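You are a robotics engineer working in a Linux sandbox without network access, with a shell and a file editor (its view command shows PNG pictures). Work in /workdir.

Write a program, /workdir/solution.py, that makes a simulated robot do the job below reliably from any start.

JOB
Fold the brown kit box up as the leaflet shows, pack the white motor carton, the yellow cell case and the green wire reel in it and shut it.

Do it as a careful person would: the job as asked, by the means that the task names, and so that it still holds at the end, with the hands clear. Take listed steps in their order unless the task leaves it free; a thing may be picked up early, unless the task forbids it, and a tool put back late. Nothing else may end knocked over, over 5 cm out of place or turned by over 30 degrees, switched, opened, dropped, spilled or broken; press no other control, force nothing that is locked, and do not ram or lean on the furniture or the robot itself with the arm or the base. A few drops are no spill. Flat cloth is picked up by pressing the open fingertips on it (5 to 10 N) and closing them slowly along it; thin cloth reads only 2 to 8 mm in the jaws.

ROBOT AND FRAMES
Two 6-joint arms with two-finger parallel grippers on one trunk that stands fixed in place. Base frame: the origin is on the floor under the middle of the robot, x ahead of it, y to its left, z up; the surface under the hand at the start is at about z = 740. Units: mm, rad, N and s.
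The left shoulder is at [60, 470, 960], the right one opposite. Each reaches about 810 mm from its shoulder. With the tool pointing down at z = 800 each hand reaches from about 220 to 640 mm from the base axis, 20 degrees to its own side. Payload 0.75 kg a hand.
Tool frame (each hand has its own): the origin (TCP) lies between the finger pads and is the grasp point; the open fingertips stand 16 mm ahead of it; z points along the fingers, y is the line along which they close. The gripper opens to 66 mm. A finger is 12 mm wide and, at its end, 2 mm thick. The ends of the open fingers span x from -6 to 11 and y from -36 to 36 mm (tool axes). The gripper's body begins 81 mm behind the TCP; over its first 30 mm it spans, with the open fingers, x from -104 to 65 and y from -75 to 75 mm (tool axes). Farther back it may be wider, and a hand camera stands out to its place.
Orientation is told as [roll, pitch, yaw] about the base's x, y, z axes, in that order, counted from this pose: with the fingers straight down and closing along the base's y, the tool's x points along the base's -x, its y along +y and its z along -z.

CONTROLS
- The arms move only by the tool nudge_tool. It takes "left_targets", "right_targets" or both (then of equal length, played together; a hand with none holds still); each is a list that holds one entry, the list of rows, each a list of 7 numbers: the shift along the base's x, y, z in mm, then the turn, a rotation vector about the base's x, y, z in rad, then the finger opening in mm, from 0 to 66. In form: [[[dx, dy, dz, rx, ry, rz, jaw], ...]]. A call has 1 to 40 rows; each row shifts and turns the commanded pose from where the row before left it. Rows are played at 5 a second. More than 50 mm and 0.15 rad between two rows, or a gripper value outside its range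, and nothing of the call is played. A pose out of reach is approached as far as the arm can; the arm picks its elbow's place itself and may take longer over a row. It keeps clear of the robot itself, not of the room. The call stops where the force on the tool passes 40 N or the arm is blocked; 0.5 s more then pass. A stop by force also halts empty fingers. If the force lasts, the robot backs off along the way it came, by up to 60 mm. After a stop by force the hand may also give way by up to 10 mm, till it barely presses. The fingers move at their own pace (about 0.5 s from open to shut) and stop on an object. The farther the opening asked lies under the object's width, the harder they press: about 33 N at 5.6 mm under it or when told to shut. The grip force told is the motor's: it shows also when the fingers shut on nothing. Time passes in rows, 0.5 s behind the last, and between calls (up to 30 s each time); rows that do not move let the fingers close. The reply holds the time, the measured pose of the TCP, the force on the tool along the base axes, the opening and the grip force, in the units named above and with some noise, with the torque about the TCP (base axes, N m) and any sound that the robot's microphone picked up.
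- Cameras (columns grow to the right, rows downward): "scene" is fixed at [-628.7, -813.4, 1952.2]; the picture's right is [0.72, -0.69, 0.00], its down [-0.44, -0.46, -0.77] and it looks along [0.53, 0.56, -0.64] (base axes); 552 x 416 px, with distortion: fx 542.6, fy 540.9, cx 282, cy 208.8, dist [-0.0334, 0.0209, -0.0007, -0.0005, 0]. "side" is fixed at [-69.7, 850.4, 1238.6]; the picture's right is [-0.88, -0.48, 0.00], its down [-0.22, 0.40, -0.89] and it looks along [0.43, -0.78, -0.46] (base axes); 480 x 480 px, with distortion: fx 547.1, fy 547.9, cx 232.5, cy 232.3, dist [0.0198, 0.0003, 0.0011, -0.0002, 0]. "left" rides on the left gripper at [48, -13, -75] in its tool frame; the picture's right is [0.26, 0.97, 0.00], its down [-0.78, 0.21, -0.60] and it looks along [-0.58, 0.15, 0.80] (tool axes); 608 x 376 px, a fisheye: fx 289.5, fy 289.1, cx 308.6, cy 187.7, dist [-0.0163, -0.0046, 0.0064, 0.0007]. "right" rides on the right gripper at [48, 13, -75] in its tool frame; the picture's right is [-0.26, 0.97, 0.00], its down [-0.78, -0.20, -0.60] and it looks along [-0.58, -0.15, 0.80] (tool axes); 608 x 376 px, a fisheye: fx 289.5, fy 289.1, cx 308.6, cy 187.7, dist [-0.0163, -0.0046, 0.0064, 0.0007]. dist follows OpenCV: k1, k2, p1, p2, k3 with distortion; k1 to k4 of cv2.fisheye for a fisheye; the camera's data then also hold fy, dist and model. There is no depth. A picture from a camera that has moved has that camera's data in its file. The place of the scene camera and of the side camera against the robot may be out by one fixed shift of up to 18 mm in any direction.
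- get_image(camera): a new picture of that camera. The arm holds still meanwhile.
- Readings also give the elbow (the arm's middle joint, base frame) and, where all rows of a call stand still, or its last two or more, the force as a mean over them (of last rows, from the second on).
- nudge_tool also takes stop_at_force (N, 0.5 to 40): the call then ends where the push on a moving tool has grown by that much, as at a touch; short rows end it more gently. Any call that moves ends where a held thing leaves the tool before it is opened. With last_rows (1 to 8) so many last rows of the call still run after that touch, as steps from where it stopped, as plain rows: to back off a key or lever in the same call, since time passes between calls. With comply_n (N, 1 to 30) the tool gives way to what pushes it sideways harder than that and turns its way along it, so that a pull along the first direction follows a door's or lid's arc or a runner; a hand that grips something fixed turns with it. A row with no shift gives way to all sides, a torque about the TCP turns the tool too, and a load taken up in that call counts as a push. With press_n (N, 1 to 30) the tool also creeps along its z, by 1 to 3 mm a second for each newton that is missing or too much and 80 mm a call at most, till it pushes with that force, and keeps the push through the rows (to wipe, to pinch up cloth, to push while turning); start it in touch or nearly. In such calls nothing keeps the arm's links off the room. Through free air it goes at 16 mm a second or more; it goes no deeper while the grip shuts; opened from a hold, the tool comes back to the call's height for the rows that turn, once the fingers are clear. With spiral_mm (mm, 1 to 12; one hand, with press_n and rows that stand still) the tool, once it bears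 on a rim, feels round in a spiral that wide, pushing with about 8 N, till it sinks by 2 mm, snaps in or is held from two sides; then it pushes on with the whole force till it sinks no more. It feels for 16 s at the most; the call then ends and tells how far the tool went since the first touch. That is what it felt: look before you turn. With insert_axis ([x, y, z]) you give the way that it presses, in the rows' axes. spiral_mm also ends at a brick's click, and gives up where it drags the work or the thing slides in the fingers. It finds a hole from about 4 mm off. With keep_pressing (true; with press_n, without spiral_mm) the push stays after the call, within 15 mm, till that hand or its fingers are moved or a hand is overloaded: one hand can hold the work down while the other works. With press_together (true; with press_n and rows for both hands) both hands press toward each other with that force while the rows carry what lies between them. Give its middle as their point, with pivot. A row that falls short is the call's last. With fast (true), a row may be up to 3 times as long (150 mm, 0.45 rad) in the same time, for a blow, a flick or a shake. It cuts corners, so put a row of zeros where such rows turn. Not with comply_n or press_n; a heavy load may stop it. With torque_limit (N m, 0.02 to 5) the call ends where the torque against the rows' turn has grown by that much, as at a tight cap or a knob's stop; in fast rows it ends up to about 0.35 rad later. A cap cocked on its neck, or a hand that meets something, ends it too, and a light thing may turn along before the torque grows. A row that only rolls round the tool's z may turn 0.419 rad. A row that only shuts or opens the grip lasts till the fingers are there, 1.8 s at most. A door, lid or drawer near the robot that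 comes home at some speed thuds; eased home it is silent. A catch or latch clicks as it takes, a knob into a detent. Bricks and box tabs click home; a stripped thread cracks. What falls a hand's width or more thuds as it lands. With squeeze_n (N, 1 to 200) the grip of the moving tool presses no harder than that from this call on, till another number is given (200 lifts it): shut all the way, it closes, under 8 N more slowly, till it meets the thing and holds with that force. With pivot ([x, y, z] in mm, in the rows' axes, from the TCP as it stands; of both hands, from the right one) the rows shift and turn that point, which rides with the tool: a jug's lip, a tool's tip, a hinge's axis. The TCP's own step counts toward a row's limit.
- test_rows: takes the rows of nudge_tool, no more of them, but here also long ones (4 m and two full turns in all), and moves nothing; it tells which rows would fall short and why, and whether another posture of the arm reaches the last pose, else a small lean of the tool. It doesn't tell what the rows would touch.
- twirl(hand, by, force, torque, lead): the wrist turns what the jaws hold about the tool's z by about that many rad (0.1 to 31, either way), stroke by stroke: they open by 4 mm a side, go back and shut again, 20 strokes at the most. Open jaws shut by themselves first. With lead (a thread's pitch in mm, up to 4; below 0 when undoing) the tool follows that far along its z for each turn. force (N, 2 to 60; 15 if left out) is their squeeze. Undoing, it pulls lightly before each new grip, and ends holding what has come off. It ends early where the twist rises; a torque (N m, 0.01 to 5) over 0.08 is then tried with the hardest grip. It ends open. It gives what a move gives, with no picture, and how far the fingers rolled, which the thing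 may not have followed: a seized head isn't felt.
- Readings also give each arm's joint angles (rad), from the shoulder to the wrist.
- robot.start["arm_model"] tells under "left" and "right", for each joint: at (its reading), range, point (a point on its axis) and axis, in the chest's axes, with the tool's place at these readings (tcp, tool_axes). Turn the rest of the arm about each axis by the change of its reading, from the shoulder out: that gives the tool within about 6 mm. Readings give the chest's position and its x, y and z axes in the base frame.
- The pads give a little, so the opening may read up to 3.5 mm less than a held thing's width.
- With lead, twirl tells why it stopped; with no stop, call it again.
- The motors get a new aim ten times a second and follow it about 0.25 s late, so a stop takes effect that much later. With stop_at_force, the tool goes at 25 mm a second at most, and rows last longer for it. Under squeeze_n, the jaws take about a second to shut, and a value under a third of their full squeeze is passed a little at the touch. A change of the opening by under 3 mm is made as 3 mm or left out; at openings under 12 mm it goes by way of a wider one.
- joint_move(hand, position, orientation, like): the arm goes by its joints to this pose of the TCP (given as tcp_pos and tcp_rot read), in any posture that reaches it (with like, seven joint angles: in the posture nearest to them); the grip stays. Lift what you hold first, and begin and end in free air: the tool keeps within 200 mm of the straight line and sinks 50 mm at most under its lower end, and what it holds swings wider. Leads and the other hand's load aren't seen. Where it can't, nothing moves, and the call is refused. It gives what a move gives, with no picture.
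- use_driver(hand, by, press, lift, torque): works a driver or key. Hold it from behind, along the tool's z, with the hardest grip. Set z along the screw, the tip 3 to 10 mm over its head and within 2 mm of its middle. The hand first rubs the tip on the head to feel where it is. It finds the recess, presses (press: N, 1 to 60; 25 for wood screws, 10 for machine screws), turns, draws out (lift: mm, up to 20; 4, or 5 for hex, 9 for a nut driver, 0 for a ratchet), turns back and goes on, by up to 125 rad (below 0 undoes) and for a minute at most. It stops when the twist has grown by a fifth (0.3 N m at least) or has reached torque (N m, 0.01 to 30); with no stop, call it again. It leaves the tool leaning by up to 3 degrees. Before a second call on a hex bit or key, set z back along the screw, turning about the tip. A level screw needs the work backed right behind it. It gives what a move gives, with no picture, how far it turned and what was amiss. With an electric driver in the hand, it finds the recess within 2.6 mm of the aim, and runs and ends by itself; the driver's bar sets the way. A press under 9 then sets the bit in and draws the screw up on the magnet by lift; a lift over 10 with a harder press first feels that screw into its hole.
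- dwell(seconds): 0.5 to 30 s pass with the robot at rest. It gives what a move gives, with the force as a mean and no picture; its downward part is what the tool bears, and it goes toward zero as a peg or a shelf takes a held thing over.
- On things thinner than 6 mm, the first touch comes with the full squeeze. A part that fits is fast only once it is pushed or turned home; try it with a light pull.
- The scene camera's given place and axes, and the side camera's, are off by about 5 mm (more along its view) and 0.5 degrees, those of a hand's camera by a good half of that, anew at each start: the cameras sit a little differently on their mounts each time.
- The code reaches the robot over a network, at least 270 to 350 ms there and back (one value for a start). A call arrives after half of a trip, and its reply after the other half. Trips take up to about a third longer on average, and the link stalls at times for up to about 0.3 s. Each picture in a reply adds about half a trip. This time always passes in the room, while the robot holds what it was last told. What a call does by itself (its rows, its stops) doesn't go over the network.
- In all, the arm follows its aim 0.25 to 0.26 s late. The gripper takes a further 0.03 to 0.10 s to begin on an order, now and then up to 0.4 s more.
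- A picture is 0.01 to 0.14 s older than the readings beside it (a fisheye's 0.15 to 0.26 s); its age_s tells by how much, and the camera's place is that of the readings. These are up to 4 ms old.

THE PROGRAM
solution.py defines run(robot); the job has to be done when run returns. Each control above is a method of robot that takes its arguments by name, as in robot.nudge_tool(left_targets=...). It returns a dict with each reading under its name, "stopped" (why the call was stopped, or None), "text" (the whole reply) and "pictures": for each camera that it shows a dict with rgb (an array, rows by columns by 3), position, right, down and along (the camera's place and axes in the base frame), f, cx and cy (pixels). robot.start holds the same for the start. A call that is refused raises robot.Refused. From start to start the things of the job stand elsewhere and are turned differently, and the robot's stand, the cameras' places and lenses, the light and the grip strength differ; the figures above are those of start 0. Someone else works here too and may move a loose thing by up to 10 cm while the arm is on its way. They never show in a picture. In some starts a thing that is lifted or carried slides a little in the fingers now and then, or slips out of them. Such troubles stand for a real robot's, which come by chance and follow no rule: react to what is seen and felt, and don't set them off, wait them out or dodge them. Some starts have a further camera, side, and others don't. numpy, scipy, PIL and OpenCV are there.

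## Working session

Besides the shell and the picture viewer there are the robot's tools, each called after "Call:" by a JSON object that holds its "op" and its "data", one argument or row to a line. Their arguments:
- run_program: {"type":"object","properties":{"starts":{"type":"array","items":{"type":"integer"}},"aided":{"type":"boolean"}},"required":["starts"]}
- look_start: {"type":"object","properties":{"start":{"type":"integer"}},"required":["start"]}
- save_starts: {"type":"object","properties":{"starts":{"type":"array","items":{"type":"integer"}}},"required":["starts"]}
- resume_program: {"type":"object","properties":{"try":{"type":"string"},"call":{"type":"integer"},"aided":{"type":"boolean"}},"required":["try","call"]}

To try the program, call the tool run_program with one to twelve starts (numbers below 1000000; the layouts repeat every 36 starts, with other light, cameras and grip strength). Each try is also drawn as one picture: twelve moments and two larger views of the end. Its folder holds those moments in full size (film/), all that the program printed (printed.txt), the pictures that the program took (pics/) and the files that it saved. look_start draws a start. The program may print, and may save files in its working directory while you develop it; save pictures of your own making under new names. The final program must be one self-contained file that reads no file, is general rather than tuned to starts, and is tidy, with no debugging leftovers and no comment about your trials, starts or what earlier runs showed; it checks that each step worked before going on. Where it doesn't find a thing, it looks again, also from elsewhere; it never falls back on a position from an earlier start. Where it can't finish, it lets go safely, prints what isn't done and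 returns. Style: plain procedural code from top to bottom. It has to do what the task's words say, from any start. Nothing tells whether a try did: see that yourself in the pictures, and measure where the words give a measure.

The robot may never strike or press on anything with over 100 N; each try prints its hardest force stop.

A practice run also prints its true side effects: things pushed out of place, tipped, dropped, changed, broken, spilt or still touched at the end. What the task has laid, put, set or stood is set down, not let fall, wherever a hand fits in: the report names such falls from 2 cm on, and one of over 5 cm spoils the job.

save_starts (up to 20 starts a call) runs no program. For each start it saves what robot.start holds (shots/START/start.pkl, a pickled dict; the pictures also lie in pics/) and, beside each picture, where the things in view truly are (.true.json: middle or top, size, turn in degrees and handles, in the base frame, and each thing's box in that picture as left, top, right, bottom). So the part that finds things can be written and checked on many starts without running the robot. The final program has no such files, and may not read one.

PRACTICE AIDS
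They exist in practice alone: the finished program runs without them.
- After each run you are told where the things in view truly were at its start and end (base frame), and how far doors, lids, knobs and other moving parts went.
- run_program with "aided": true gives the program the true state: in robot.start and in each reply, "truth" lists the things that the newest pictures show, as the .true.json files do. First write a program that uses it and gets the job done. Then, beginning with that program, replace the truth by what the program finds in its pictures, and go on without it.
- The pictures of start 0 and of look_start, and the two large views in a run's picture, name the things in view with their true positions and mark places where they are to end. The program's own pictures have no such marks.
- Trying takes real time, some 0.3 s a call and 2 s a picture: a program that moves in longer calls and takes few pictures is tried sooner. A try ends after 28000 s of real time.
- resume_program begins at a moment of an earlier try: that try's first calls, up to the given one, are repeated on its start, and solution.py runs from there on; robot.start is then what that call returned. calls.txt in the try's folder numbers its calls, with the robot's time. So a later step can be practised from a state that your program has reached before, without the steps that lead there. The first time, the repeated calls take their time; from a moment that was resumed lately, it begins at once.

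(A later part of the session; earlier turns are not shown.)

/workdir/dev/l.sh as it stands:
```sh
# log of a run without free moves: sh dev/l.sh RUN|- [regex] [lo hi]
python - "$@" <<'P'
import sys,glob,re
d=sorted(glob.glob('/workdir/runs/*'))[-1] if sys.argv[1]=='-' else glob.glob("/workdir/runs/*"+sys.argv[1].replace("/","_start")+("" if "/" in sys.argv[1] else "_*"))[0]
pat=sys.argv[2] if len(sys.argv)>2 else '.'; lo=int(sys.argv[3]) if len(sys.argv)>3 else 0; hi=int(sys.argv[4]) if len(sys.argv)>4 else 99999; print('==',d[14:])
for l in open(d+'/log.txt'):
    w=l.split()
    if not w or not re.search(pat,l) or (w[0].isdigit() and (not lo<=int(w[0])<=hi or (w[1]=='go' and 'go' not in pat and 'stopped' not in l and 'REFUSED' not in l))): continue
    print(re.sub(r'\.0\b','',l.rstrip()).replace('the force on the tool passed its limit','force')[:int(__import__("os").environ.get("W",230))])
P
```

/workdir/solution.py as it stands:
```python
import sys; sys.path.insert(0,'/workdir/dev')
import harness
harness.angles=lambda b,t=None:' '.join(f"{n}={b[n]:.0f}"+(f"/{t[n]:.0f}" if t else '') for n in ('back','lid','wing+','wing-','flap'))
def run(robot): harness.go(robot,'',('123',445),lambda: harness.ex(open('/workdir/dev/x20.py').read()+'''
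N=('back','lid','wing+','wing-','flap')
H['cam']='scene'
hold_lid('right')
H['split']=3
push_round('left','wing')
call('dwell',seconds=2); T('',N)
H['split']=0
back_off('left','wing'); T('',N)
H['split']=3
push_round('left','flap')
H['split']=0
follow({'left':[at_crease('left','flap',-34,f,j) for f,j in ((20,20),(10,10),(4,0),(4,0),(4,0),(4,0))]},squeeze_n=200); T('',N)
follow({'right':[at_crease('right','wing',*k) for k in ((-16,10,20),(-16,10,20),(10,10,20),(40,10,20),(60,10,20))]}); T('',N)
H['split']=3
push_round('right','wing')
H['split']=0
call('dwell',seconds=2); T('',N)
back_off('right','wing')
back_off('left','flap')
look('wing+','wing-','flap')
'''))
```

```bash
cd /workdir/dev; W=150 sh l.sh - "." | awk '/^      row/{printf " %s", substr($0,7); print ""; next}{printf "%s%s", $0, (/push_round/?"":"\n")}'
```

```text
== 125_start13
test says every row is in reach
449 hold_lid:13 r [-68.1 207.7 145.3] d[-2.1 2.6 -1.5] r[-0.3 -0.1 0.1] F[-2 1 3] g1.9
453 push_round:23 l [106.2 216.9 139.4] d[60.2 23.5 -15.2] r[-0.1 0.3 -0] F[4 3 3] g0 row 3 [453.7 21.4 91.1] back=38 lid=18 wing+=0 wing-=0 flap=0
455 push_round:23 l [105.5 209.3 144.1] d[59.5 15.9 -10.4] r[-0.2 0.3 -0.2] F[2 2 -7] g0 row 6 [455.8 18.6 90.1] back=38 lid=18 wing+=2 wing-=0 flap=0
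457 push_round:23 l [105.5 208.5 144.5] d[59.5 15.1 -10] r[0.1 0.1 -0.5] F[3 3 -8] g13.4 row 9 [459.1 14.9 88.8] back=37 lid=18 wing+=5 wing-=0 flap=0
459 push_round:23 l [101.7 204.9 146.2] d[55.7 11.5 -8.3] r[0.3 -0 -0.2] F[7 4 -8] g25.3 row 12 [463.5 9.9 87.4] back=38 lid=18 wing+=6 wing-=0 flap=0
461 push_round:23 l [93.4 205.1 146.1] d[47.4 11.7 -8.5] r[0.1 0 -0.4] F[8 6 3] g37.7 row 15 [467.8 1.5 85.3] back=38 lid=17 wing+=6 wing-=1 flap=0
463 push_round:23 l [82.8 202.5 147] d[36.8 9.1 -7.5] r[0 0 -0.4] F[9 6 2] g37.7 row 18 [470.5 -4.6 83.8] back=38 lid=17 wing+=7 wing-=2 flap=0
465 push_round:23 l [72.1 201.5 147.5] d[26.1 8.1 -7.1] r[0.3 -0 -0.2] F[9 6 1] g37.7 row 21 [472.7 -11.1 82.2] back=38 lid=17 wing+=7 wing-=3 flap=0
467 push_round:23 l [60.5 200.8 148.8] d[14.5 7.4 -5.7] r[0.2 -0.1 -0.4] F[9 6 1] g37.7 row 24 [474.9 -18.1 80.5] back=38 lid=18 wing+=5 wing-=5 flap=0
469 push_round:23 l [50.8 195.5 149.9] d[4.8 2.1 -4.6] r[0.6 -0.2 0] F[11 6 1] g29.8 row 27 [476.8 -23.5 78.8] back=38 lid=18 wing+=1 wing-=7 flap=0
471 push_round:23 l [48.4 196.5 149.3] d[2.4 3.1 -5.3] r[0.6 -0.3 -0.1] F[11 6 1] g29.8 row 29 [476.8 -23.6 78.8] back=38 lid=18 wing+=1 wing-=7 flap=0
   T  [477 -23.7 78.8] 38 18 1 7 0
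476 back_off:29 l [143.5 196.9 152.5] d[-0.5 -0.6 0.7] r[-0.5 0.4 0.1] F[-4 -4 -6] g42
   T  [470.1 -11.6 83.2] 31 23 1 1 0
481 push_round:23 l [-5.1 250.3 189.1] d[-0.1 56.9 34.6] r[-0.1 -0 0.4] F[-2 0 4] g0 row 3 [468.8 -9.5 83.8] back=31 lid=24 wing+=1 wing-=1 flap=0
483 push_round:23 l [-5.9 242.9 195.9] d[-0.9 49.5 41.4] r[-0.2 0.2 0] F[-1 0 -4] g0 row 6 [468.4 -9.7 83.7] back=31 lid=24 wing+=1 wing-=1 flap=1
485 push_round:23 l [-6.2 241.7 196.1] d[-1.2 48.3 41.6] r[-0 0.2 -0.1] F[1 3 -4] g13.8 row 9 [467.6 -10.5 83.3] back=31 lid=24 wing+=1 wing-=1 flap=10
487 push_round:23 l [-8.7 239.6 196.3] d[-3.7 46.2 41.8] r[0.2 0.7 -0.5] F[2 6 5] g25.3 row 12 [467.5 -10.5 83.4] back=30 lid=28 wing+=1 wing-=1 flap=14
489 push_round:23 l [-9.5 237.5 188.9] d[-4.5 44.1 34.4] r[0.2 0.6 -0.7] F[-2 7 5] g37.7 row 15 [467.8 -10.4 83.4] back=30 lid=28 wing+=1 wing-=1 flap=23
491 push_round:23 l [-10.6 228.4 184.3] d[-5.6 35 29.8] r[0.1 0.9 -1.1] F[-3 6 8] g38.1 row 18 [467.9 -9.8 83.8] back=30 lid=29 wing+=1 wing-=1 flap=43
493 push_round:23 l [-10.7 219.3 175] d[-5.7 25.9 20.5] r[-0.2 0.9 -1.1] F[-4 6 8] g38.2 row 21 [468.4 -9.3 84.1] back=30 lid=29 wing+=1 wing-=1 flap=78
495 push_round:23 l [-11.3 213.9 166.9] d[-6.3 20.6 12.4] r[-0.1 0.9 -1.3] F[-4 6 7] g38.1 row 24 [468.5 -9.1 84.1] back=30 lid=29 wing+=1 wing-=1 flap=109
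497 push_round:23 l [-8 196.6 159.3] d[-3 3.2 4.8] r[-0.1 0.6 -0.2] F[-1 2 6] g31.6 row 27 [468.9 -8.3 84.4] back=29 lid=29 wing+=1 wing-=1 flap=131
499 push_round:23 l [-8 195.3 156.6] d[-3 1.9 2] r[-0 0.6 -0.2] F[-1 1 4] g31.6 row 29 [468.7 -7.9 84.5] back=29 lid=29 wing+=1 wing-=1 flap=134
502 <module>:42 l [-7.2 203.3 152.5] d[-2.2 0.5 1.8] r[-0.4 -0 -0.7] F[0 1 5] g6.5
   T  [466.2 -4.3 85.3] 29 29 1 1 169
505 <module>:43 r [-141.1 205.6 149.4] d[0.9 0.5 2.6] r[-0.2 -0.4 0.3] F[4 -4 -6] g19.7
   T  [467.3 -8.4 85.6] 28 28 1 1 172
510 push_round:23 r [-107.1 217.2 139.5] d[-61.1 23.8 -15] r[-0.4 -0.2 -0.1] F[-4 2 3] g0 row 3 [467.7 -6.2 85.7] back=28 lid=29 wing+=1 wing-=1 flap=172
512 push_round:23 r [-106.2 210.8 144.3] d[-60.2 17.4 -10.2] r[-0.3 -0.1 0.4] F[-3 3 -8] g0 row 6 [469 -3.4 86.5] back=28 lid=30 wing+=1 wing-=3 flap=172
514 push_round:23 r [-105.4 208.8 145.1] d[-59.4 15.4 -9.5] r[-0.2 0.1 0.4] F[-3 4 -9] g13.4 row 9 [472.2 1.4 87.8] back=28 lid=30 wing+=1 wing-=8 flap=172
516 push_round:23 r [-103.2 206.6 146.9] d[-57.2 13.2 -7.6] r[-0.1 -0.2 0.5] F[-8 5 -8] g25.3 row 12 [473.1 6.1 89.2] back=28 lid=33 wing+=1 wing-=11 flap=172
518 push_round:23 r [-95.2 204.1 143.7] d[-49.2 10.7 -10.9] r[0.5 0.3 0.1] F[-11 5 2] g37.4 row 15 [478.3 17.2 90.9] back=29 lid=32 wing+=1 wing-=14 flap=172
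520 push_round:23 r [-87 201.9 144] d[-41 8.5 -10.6] r[0.3 0.5 -0] F[-16 8 1] g37.2 row 18 [479.1 25.6 92.7] back=29 lid=33 wing+=1 wing-=15 flap=172
522 push_round:23 r [-74.9 201.9 145.2] d[-28.9 8.5 -9.3] r[0.3 0.4 0.1] F[-17 7 1] g37.2 row 21 [480.3 36.9 95.1] back=30 lid=34 wing+=1 wing-=13 flap=172
524 push_round:23 r [-65 200.6 144] d[-19 7.2 -10.6] r[0.3 0.8 0] F[-20 8 2] g37.1 row 24 [479.1 45.8 97.2] back=30 lid=37 wing+=1 wing-=9 flap=172
526 push_round:23 r [-53.4 197.7 146.2] d[-7.4 4.3 -8.3] r[0.6 1 0.2] F[-19 11 0] g30.3 row 27 [479.4 55.6 99.4] back=30 lid=39 wing+=1 wing-=5 flap=172
528 push_round:23 r [-51.5 197.4 145.9] d[-5.5 4.1 -8.6] r[0.7 1.1 0.3] F[-21 10 2] g30.3 row 29 [479 56.1 99.6] back=30 lid=39 wing+=1 wing-=5 flap=172
   T  [478 57.4 99.9] 30 40 1 5 172
533 back_off:29 r [-143.9 196.4 155.1] d[0.1 -1.2 3.3] r[-0.5 -0.9 0.1] F[3 -5 -7] g41.8
535 back_off:29 l [-5.2 252.8 232.8] d[-0.2 1.2 -0.7] r[-0 0.3 0.2] F[1 0 -5] g41
543 LOOK ('wing+', 'wing-', 'flap') [392 36.8 95.3] err [0.2 -6.2 -0.4] back=39/33 lid=17/15 wing+=41/1 wing-=0/2 flap=3/101
wall 85 t 908.6
```

```bash
cd /workdir; cp solution.py dev/solution_resume_backup.py; cp good_121.py solution.py; ls; wc -l good_121.py src/*; ls dev | head -80
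```

```text
cache
dev
final.py
geo.py
good_121.py
m.png
m2.png
pics
runs
shots
solution.py
src
start0
summ.py
  1494 good_121.py
   146 src/p1_head.py
   168 src/p2_move.py
   292 src/p3_see.py
    58 src/p4_find.py
   192 src/p5_look.py
   315 src/p6_fold.py
   210 src/p7_pack.py
   114 src/p8_run.py
  2989 total
N
__pycache__
ang.sh
base.py
boxm.py
cache.py
cal2.py
cal3.py
cal4.py
cal5.py
cam.py
coll.py
crop.py
ctl.py
dry.py
dry2.py
e.py
e1.py
e2.py
ed.py
ev.py
ev.sh
evb.py
fing.py
fk1.py
fk2.py
fk3.py
fl_eval.py
flatfit.py
fpred.py
fr.py
harness.py
it.py
it2.py
l.sh
l2.sh
l3.sh
layouts.py
lb.py
lg.py
ll.sh
looks.py
mk_flaps.py
mock.py
off.py
ov.py
p6_old.txt
pins2.py
pins3.py
pinsearch.py
prim.py
prim_055.py
prim_old.py
reach.py
resid.py
rf.py
rob.py
s.sh
sf.py
sf2.py
sheet.py
sight.pkl
solution_resume_backup.py
src_ctx12
src_ctx13
src_ctx14
src_ctx15
src_ctx16
src_ctx17
src_ctx18
src_ctx19
src_good121
t.py
trim.py
trim2.py
trim3.py
trim4.py
trim5.py
trim6.py
wrapper.py
```

```bash
cd /workdir; sed -n 1,420p good_121.py
```

```text
"""Fold the kit box, pack the motor carton, the cell case and the wire reel in it, and shut it.

Lengths are in mm, forces in N and the box's angles in degrees. The box frame has its origin under the middle of the
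box's bottom, +Y toward the lid and z up from the table. The hand cameras do all the looking.
"""
from itertools import product

import cv2
import numpy as np
from scipy.ndimage import binary_fill_holes
from scipy.optimize import least_squares
from scipy.spatial.transform import Rotation

TABLE = 740.0
SIDE = {'left': 1, 'right': -1}
OTHER = {'left': 'right', 'right': 'left'}
TIP = np.array([3.0, 0.0, 16.0])                        # midway between the fingertips, in the tool frame
JOINT_LOW = np.array([-3.04, -1.80, 0.05, -3.04, -1.82, -3.04])
JOINT_HIGH = np.array([3.02, 1.19, 3.07, 3.02, 2.16, 3.02])
STIFFNESS = np.array([130, 200, 600, 36, 100, 25.0])    # N m for each rad
SAG = np.array([0, 3, 1.55, 12.8, 8.1, 60]) / 1000      # rad for each N m of the arm's weight
DEAD_BAND = np.array([2.4, 7.6, 6.3, 1.75, 3.7, 3.4]) / 1000    # rad by which friction lets a joint trail its command
LOADED_BAND = np.array([0, 1.48, 0.17, 0, 0, 0]) / 1000         # and so much more for each N m that it bears

LINK = {}       # the robot, its last reply, and whether left and right are swapped for a box that lies end for end
ARM = {}        # for each hand: its commanded pose, its aim and its calibration
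BOX = {}        # the box's place (x, y, yaw) and the angle of each crease
ITEM = {}       # for each item on the table: x, y, yaw


class Trouble(Exception):
    """A step did not work."""


# ---------------------------------------------------------------- geometry and kinematics

def turn(axis, degrees):
    c, s = np.cos(np.radians(degrees)), np.sin(np.radians(degrees))
    return np.array({'x': [[1, 0, 0], [0, c, -s], [0, s, c]], 'y': [[c, 0, s], [0, 1, 0], [-s, 0, c]],
                     'z': [[c, -s, 0], [s, c, 0], [0, 0, 1]]}[axis])


def rotation(vector):
    return cv2.Rodrigues(np.asarray(vector, float))[0]


def rotvec(matrix):
    return Rotation.from_matrix(matrix).as_rotvec()


def unit(v):
    return np.asarray(v, float) / (np.linalg.norm(v, axis=-1, keepdims=True) + 1e-9)


def heading(degrees):
    return np.array([np.cos(np.radians(degrees)), np.sin(np.radians(degrees))])


def wrapped(degrees):
    return (degrees + 180) % 360 - 180


def lean(toward, tilt, roll=0):
    """Fingers down, tilted toward a heading. At roll 0 they close across it and the camera looks along it."""
    return turn('z', toward) @ turn('y', 180 - tilt) @ turn('z', roll)


def between(keys, steps):
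    """Rows that lead through the given keys, so many steps from each to the next."""
    keys = np.array(keys, float)
    times = np.linspace(0, len(keys) - 1, (len(keys) - 1) * steps + 1)[1:]
    return np.array([np.interp(times, np.arange(len(keys)), column) for column in keys.T]).T


def shoulder(hand):
    return np.array([60.0, 470.0 * SIDE[hand], 960.0])


def chain(hand, q):
    """The TCP, the tool's axes, and a point and an axis for each joint."""
    s, d = -SIDE[hand], np.degrees(q)
    base = turn('z', s * d[0])
    upper = base @ turn('y', d[1])
    fore = upper @ turn('y', d[2])
    twist = fore @ turn('z', s * d[3])
    tool = twist @ turn('y', d[4]) @ turn('z', s * d[5])
    elbow = shoulder(hand) + upper @ [60, 0, 300]
    wrist = elbow + fore @ [0, 0, 300]
    points = np.array([shoulder(hand), shoulder(hand), elbow, wrist, wrist, wrist])
    axes = np.array([s * base[:, 2], base[:, 1], base[:, 1], s * fore[:, 2], twist[:, 1], s * tool[:, 2]])
    return wrist + 199.7 * tool[:, 2], tool, points, axes


def forward(hand, q):
    return chain(hand, q)[:2]


def inverse(hand, tcp, axes, like=None):
    """Joint angles for a pose of the TCP, or None out of reach."""
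    s, upper, bend = -SIDE[hand], np.hypot(60, 300), np.arctan2(60, 300)
    wrist = tcp - 199.7 * axes[:, 2] - shoulder(hand)
    far = np.linalg.norm(wrist)
    at_shoulder = (far ** 2 + upper ** 2 - 300 ** 2) / (2 * far * upper)
    at_elbow = (far ** 2 - upper ** 2 - 300 ** 2) / (2 * upper * 300)
    if max(abs(at_shoulder), abs(at_elbow)) > 1:
        return None
    q1 = np.arctan2(wrist[1], wrist[0])
    q2 = np.arctan2(np.hypot(*wrist[:2]), wrist[2]) - np.arccos(at_shoulder) - bend
    q3 = np.arccos(at_elbow) + bend
    m = (turn('z', np.degrees(q1)) @ turn('y', np.degrees(q2 + q3))).T @ axes
    q = np.array([s * q1, q2, q3, s * np.arctan2(m[1, 2], m[0, 2]), np.arccos(np.clip(m[2, 2], -1, 1)),
                  s * np.arctan2(m[2, 1], -m[2, 0])])
    flipped = np.r_[q[:3], q[3] - np.copysign(np.pi, q[3]), -q[4], q[5] - np.copysign(np.pi, q[5])]
    return flipped if like is not None and np.abs(flipped - like).sum() < np.abs(q - like).sum() else q


def joint_torques(hand, q, force, at):
    """Torques that a force at a point of the tool takes."""
    tcp, tool, points, axes = chain(hand, q)
    return (np.cross(tcp + tool @ at - points, force) * axes).sum(1) / 1000


def weight(hand, q):
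    """The torque of the arm's own weight on each joint."""
    _, tool, points, axes = chain(hand, q)
    links = (((points[1] + points[2]) / 2, 0.8, 2), ((points[2] + points[3]) / 2, 0.9, 3),
             (points[3] + 110 * tool[:, 2] - 12 * tool[:, 0], 1.1, 6))
    return sum((np.cross(middle - points, [0, 0, -9.81 * mass]) * axes).sum(1) * (np.arange(6) < bearers)
               for middle, mass, bearers in links) / 1000


def comfortable(hand, tip, axes):
    """Whether the arm takes this pose well clear of its limits and of a straight wrist."""
    q = inverse(hand, tip - axes @ TIP, axes)
    return q is not None and q[1] < 1.15 and q[2] > 0.42 and abs(q[3]) < 1.7 and 0.3 < q[4] < 2.05 and abs(q[5]) < 2.9


def eased(hand, tip, axes, pitch=1.09):
    """The pose, leant away from the shoulder as far as it takes to keep the upper arm's pitch within this bound."""
    across, strains = np.cross(unit((tip - shoulder(hand)) * [1, 1, 0]), [0, 0, 1]), []
    while len(strains) < 45 and 0 not in strains:
        leant = rotation(across * np.radians(len(strains))) @ axes
        q = inverse(hand, tip - leant @ TIP, leant)
        strains.append(9 if q is None else max(q[1] - pitch, 0.62 - q[2], 0))
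    return tip, rotation(across * np.radians(np.argmin(strains))) @ axes


# ---------------------------------------------------------------- moving the arms

def call(control, **arguments):
    """Calls the robot and keeps its readings and the sounds that it has picked up, which may come with any reply."""
    reply = getattr(LINK['robot'], control)(**arguments)
    LINK['reply'] = {**LINK['reply'], **reply}
    LINK['heard'] += str(reply.get('heard', ''))
    return reply


def real(hand):
    return hand if LINK['mirror'] > 0 else OTHER[hand]


def joints(hand):
    return np.delete(np.array(LINK['reply'][real(hand) + '_joint angles'], float), 2)


def gap(hand):
    return float(np.clip(LINK['reply'][real(hand) + '_finger_gap'], 0, 66))


def tip_pose(hand, q):
    """The true place of the fingertips and the tool's true axes at these joint readings."""
    tcp, axes = forward(hand, q + ARM[hand]['calibration'][:6])
    return tcp + axes @ TIP, axes


def aim(hand):
    return tip_pose(hand, ARM[hand]['q'])


def reset_command(hand):
    """After a stop the robot commands the pose it stands in; the next free moves correct what is left."""
    q = joints(hand)
    ARM[hand].update(q=q, command=forward(hand, q - 0.85 * SAG * weight(hand, q)), push=np.zeros(3), rests=0)


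def take_over(mirror):
    """Starts afresh. With mirror -1 the program works in the room's mirror image, with the hands swapped."""
    LINK['mirror'] = mirror
    for hand in SIDE:
        ARM[hand] = {'calibration': np.zeros(12), 'way': np.zeros(6), 'jaw': 66, 'brightest': -9, 'load': None}
        reset_command(hand)


def command_row(hand, tip, axes, jaw, push=(0, 0, 0), at=TIP):
    """A row that brings the fingertips truly there and pushes so at a point of the tool, for all the arm's give."""
    arm, push = ARM[hand], np.array(push, float)
    offsets = arm['calibration'][:6]
    q = inverse(hand, tip - axes @ TIP, axes, arm['q'] + offsets)
    if q is None or (q - offsets < JOINT_LOW).any() or (q - offsets > JOINT_HIGH).any():
        raise Trouble(f'the {real(hand)} hand cannot reach the place')
    step = q - offsets - arm['q'] + 0.25 * joint_torques(hand, q, push - arm['push'], at) / STIFFNESS
    moved = np.clip(np.abs(step) / 0.0015, 0, 1)
    way = (1 - moved) * arm['way'] + moved * np.sign(step)
    arm.update(q=q - offsets, way=way, push=push, jaw=jaw, last=(tip, axes, jaw, push, at))
    own = weight(hand, q)
    band = DEAD_BAND + LOADED_BAND * np.abs(own - joint_torques(hand, q, push, at))
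    if push[2] < -7:    # a firm press has to outweigh the shoulder's friction while that joint lifts
        push = push + [0, 0, 800 * min(0, way[1]) * STIFFNESS[1] * band[1] / np.hypot(*(tip - shoulder(hand))[:2])]
    lead = band * way + joint_torques(hand, q, push, at) / STIFFNESS - SAG * own
    (old_tcp, old_axes), (tcp, tool) = arm['command'], forward(hand, arm['q'] + lead)
    shift, spin = tcp - old_tcp, rotvec(tool @ old_axes.T)
    shift, spin = unit(shift) * min(np.linalg.norm(shift), 49), unit(spin) * min(np.linalg.norm(spin), 0.148)
    arm['command'] = old_tcp + shift, rotation(spin) @ old_axes
    m = LINK['mirror']
    return np.r_[shift * [1, m, 1], spin * [m, 1, m], jaw].tolist()


def has_eased_off():
    """Whether a hand that should press hard hardly presses: overloaded between two calls, the robot lets up untold."""
    return any(ARM[hand]['push'][2] < -18 and LINK['reply'][real(hand) + '_force'][2] < 6 for hand in SIDE)


def follow(paths, **options):
    """Plays each hand's path of (tip, axes, jaw[, push[, at]]); a shorter path holds its end."""
    count = max(len(path) for path in paths.values())
    paths = {hand: (path + path[-1:] * count)[:count] for hand, path in paths.items()}
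    for start in range(0, count, 40):
        kept = {hand: dict(ARM[hand]) for hand in paths}
        try:
            rows = {real(hand) + '_targets': [[command_row(hand, *pose) for pose in path[start:start + 40]]]
                    for hand, path in paths.items()}
            if 'would fall short' in call('test_rows', **rows)['text']:
                raise Trouble('a pose is out of reach')
            reply = call('nudge_tool', **rows, **options)
        except (Trouble, LINK['robot'].Refused) as why:
            ARM.update(kept)
            raise Trouble(str(why)) from None
        stop = (reply['stopped'] or 'out of reach' in reply['text'] and 'a pose was out of reach'
                or has_eased_off() and 'the robot has eased off')
        if stop:
            for hand in SIDE:
                reset_command(hand)
            if 'left the tool' not in stop:
                raise Trouble(stop)
            played = start + int(stop.split('row ')[1].split()[0])
            return follow({hand: paths[hand][min(played, count - 1):] if hand in paths else [ARM[hand]['last']]
                           for hand in SIDE}, **options)


def straight(start, end, jaw, twist=0.1):
    """A straight path between two poses."""
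    shift, spin = end[0] - start[0], rotvec(end[1] @ start[1].T)
    count = int(max(np.linalg.norm(shift) / 35, np.linalg.norm(spin) / twist)) + 1
    return [(start[0] + shift * k, rotation(spin * k) @ start[1], jaw) for k in np.arange(1, count + 1) / count]


def swing(hand, start, end, jaw):
    """A free path whose turn follows the joints, so that the wrist never wraps round."""
    first = inverse(hand, start[0] - start[1] @ TIP, start[1], ARM[hand]['q'])
    last = inverse(hand, end[0] - end[1] @ TIP, end[1])
    if first is None or last is None:
        raise Trouble(f'the {real(hand)} hand cannot reach the place')
    poses = [forward(hand, first + (last - first) * k)[1] for k in np.linspace(0, 1, 9)]
    spin = sum(np.linalg.norm(rotvec(a @ b.T)) for a, b in zip(poses, poses[1:]))
    count = int(max(np.linalg.norm(end[0] - start[0]) / 35, spin / 0.11)) + 1
    return [(start[0] + (end[0] - start[0]) * k, forward(hand, first + (last - first) * k)[1], jaw)
            for k in np.arange(1, count + 1) / count]


def correct_command(hand, before):
    """Learns from where a free hand has come to rest: a little from each joint that moved, all from a large error."""
    arm, q = ARM[hand], joints(hand)
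    error = q - arm['q']
    arm['rests'] = 1 if np.linalg.norm(tip_pose(hand, q)[0] - aim(hand)[0]) > 13 else arm['rests'] + 1
    if arm['rests'] > 1:
        telling = (np.abs(arm['way']) > 0.9) & (np.abs(q - before) > 0.001)
        error = np.clip(error, -0.02, 0.02) * telling / min(arm['rests'], 4)
    (tcp, axes), (wanted, wanted_axes) = forward(hand, arm['q'] + error), forward(hand, arm['q'])
    arm['command'] = arm['command'][0] + tcp - wanted, axes @ wanted_axes.T @ arm['command'][1]


def travel(goals, height=845):
    """Takes each hand up, over and down to its (tip, axes, jaw)."""
    paths, before = {}, {hand: joints(hand) for hand in goals}
    for hand, (tip, axes, jaw, *_) in goals.items():
        here = aim(hand)
        above = eased(hand, np.r_[here[0][:2], max(here[0][2], height)], here[1])
        over = eased(hand, np.r_[tip[:2], max(tip[2], height)], axes)
        path = straight(here, above, ARM[hand]['jaw']) + swing(hand, above, over, jaw)
        path += straight(over, (tip, axes), jaw)
        path = [here] + [(*eased(hand, *step[:2]), step[2]) for step in path[:-1]] + path[-1:] * 2
        paths[hand] = [step for a, b in zip(path, path[1:]) for step in straight(a, b, b[2], 0.135)]
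    follow(paths)
    for hand in goals:
        correct_command(hand, before[hand])


def lift(hand, rise=60, jaw=None):
    """Takes a hand straight up, after the fingers have had time to move."""
    tip, axes = aim(hand)
    jaw = ARM[hand]['jaw'] if jaw is None else jaw
    follow({hand: [(*eased(hand, tip + [0, 0, z], axes), jaw) for z in (0, 0, 6, rise / 3 + 4, rise * 2 / 3, rise)]})


def watching(hand, spot, toward, tilt, distance, roll=0):
    """The hand's pose from which its camera sees a spot of the table in the part that the open fingers leave free."""
    axes = lean(toward, tilt, roll)
    eye = np.r_[spot[:2], TABLE] - axes @ turn('y', -14) @ [0, 0, distance]
    return (*eased(hand, eye + axes @ (TIP - [48, 0, -75]), axes), 66)


def take_picture(hand):
    return make_view(hand, call('get_image', camera=real(hand))['pictures'][real(hand)])


# ---------------------------------------------------------------- the box as a model of hinged panels

def cut_blank():
    """For each panel: parent, hinge point, hinge axis, outline, and its edges (o free, h hinge, c cut, - unused)."""
    panels = {
        'base': (None, None, None, [(86.5, -91.5), (86.5, 91.5), (-86.5, 91.5), (-86.5, -91.5)], '----'),
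        'front': ('base', (0, -91.5), (-1, 0), [(87.5, -91.5), (-87.5, -91.5), (-87.5, -140.5), (87.5, -140.5)],
                  'hc-c'),
        'top': ('front', (0, -140.5), (-1, 0), [(83, -140.5), (-83, -140.5), (-83, -147.4), (83, -147.4)], '----'),
        'inner': ('top', (0, -147.4), (-1, 0),
                  [(83, -147.4), (-83, -147.4), (-80, -193), (-64, -193), (-63, -196), (-31, -196), (-30, -193),
                   (30, -193), (31, -196), (63, -196), (64, -193), (80, -193)], '-oo-o-o-o-oo'),
        'back': ('base', (0, 91.5), (1, 0), [(-87.5, 91.5), (87.5, 91.5), (87.5, 140.6), (-87.5, 140.6)], 'hc-c'),
        'lid': ('back', (0, 140.6), (1, 0), [(-82, 140.2), (82, 140.2), (82, 313.5), (-82, 313.5)], 'h---'),
        'flap': ('lid', (0, 313.5), (1, 0), [(-76, 313.5), (76, 313.5), (66, 353.7), (-66, 353.7)], 'hooo')}
    for s, end in ((1, '+'), (-1, '-')):
        for name, parent, point, axis, outline, edges in (
                ('side', 'base', (86.5, 0), (0, -1), [(86.5, 88), (86.5, -88), (135.5, -88), (135.5, 88)], 'h-o-'),
                ('front ear', 'side' + end, (0, -88), (-1, 0),
                 [(133.5, -87.3), (89.5, -87.3), (89.5, -147.5), (122.5, -147.5), (133.5, -127)], 'hcooo'),
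                ('back ear', 'side' + end, (0, 88), (1, 0),
                 [(89.5, 88), (134, 88), (134, 126), (122.5, 144.5), (89.5, 144.5)], 'hoooc'),
                ('wing', 'lid', (82, 0), (0, -1),
                 [(82, 304), (82, 147), (95, 151), (110.5, 167.5), (122.5, 190), (122.5, 293)], 'h-oooo')):
            outline = [(s * x, y) for x, y in outline]
            if s < 0:
                outline, edges = outline[1::-1] + outline[:1:-1], edges[0] + edges[:0:-1]
            panels[name + end] = (parent, (s * point[0], point[1]), (axis[0], s * axis[1]), outline, edges)
    return panels


def edge_marks():
    """Points along the blank's edges: their panel, flat place, outward normal and kind of edge."""
    lines = [('top', (80, -147), (-80, -147), 'h'), ('front', (80, -140), (-80, -140), 'h'),
             ('base', (30, -84.6), (64, -84.6), 'c'), ('base', (-64, -84.6), (-30, -84.6), 'c')]
    for name, (_, _, _, outline, edges) in PANELS.items():
        lines += [(name, a, b, kind) for a, b, kind in zip(outline, outline[1:] + outline[:1], edges) if kind != '-']
    marks = []
    for name, a, b, kind in lines:
        along = np.subtract(b, a)
        count = max(1, int(np.linalg.norm(along) / 8))
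        marks += [(list(PANELS).index(name), np.r_[a + along * (i + 0.5) / count, 0],
                   unit([along[1], -along[0], 0]), kind) for i in range(count)]
    return [np.array(column) for column in zip(*marks)]


def panel_map():
    """The flat blank at 1 mm a cell, about cell (400, 400): each cell holds its panel's number, or 255."""
    cells = np.full((800, 800), 255, np.uint8)
    for number, panel in enumerate(PANELS.values()):
        cv2.fillPoly(cells, [np.int32(np.round(panel[3])) + 400], number)
    return cells


PANELS = cut_blank()
MARK_PANEL, MARK_AT, MARK_OUT, MARK_KIND = edge_marks()
PANEL_MAP = panel_map()


def placed(box):
    """For each panel the rotation and the shift that take its flat middle plane to the base frame."""
    tilted = turn('x', box.get('roll', 0)) @ turn('y', box.get('pitch', 0))
    frames = {'base': (tilted @ turn('z', box['yaw']), np.array([box['x'], box['y'], TABLE + 1.5 + box.get('z', 0)]))}
    for name, (parent, point, axis, _, _) in list(PANELS.items())[1:]:
        axes, origin = frames[parent]
        fold, point = rotation(np.r_[axis, 0] * np.radians(box.get(name, 0))), np.r_[point, 0]
        frames[name] = axes @ fold, origin + axes @ (point - fold @ point)
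    return [np.array(column) for column in zip(*frames.values())]


def world(point):
    return turn('z', BOX['yaw']) @ np.asarray(point, float) + [BOX['x'], BOX['y'], TABLE]


def turned(axes):
    return turn('z', BOX['yaw']) @ axes


def local(point, box=BOX):
    return (point - np.array([box['x'], box['y'], TABLE])) @ turn('z', box['yaw'])


# ---------------------------------------------------------------- pictures

def nominal_mount(hand):
    """The camera's place and axes in the tool frame; in the mirrored world its axes are mirrored too."""
    real = SIDE[hand] * LINK['mirror']
    flip = np.diag([1, LINK['mirror'], 1])
    return flip @ [48.2, -12.85 * real, -75.1], flip @ turn('z', 90 - 14.85 * real) @ turn('x', -36.62)


def camera_pose(hand, q, calibration):
    """Where the camera truly is: the calibration holds six joint offsets and the mount's shift and turn."""
    tcp, tool = forward(hand, q + calibration[:6])
    place, axes = nominal_mount(hand)
    return tcp + tool @ (place + calibration[6:9]), tool @ rotation(calibration[9:]) @ axes


def project(view, points):
    ray = (points - view['eye']) @ view['axes']
    radius = np.hypot(ray[..., 0], ray[..., 1]) + 1e-9
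    angle = np.minimum(np.arctan2(radius, ray[..., 2]), 1.5)
    scale = angle * np.polyval(np.r_[view['dist'][::-1], 1], angle ** 2) / radius
    return ray[..., :2] * scale[..., None] * view['focal'] + view['centre']
```

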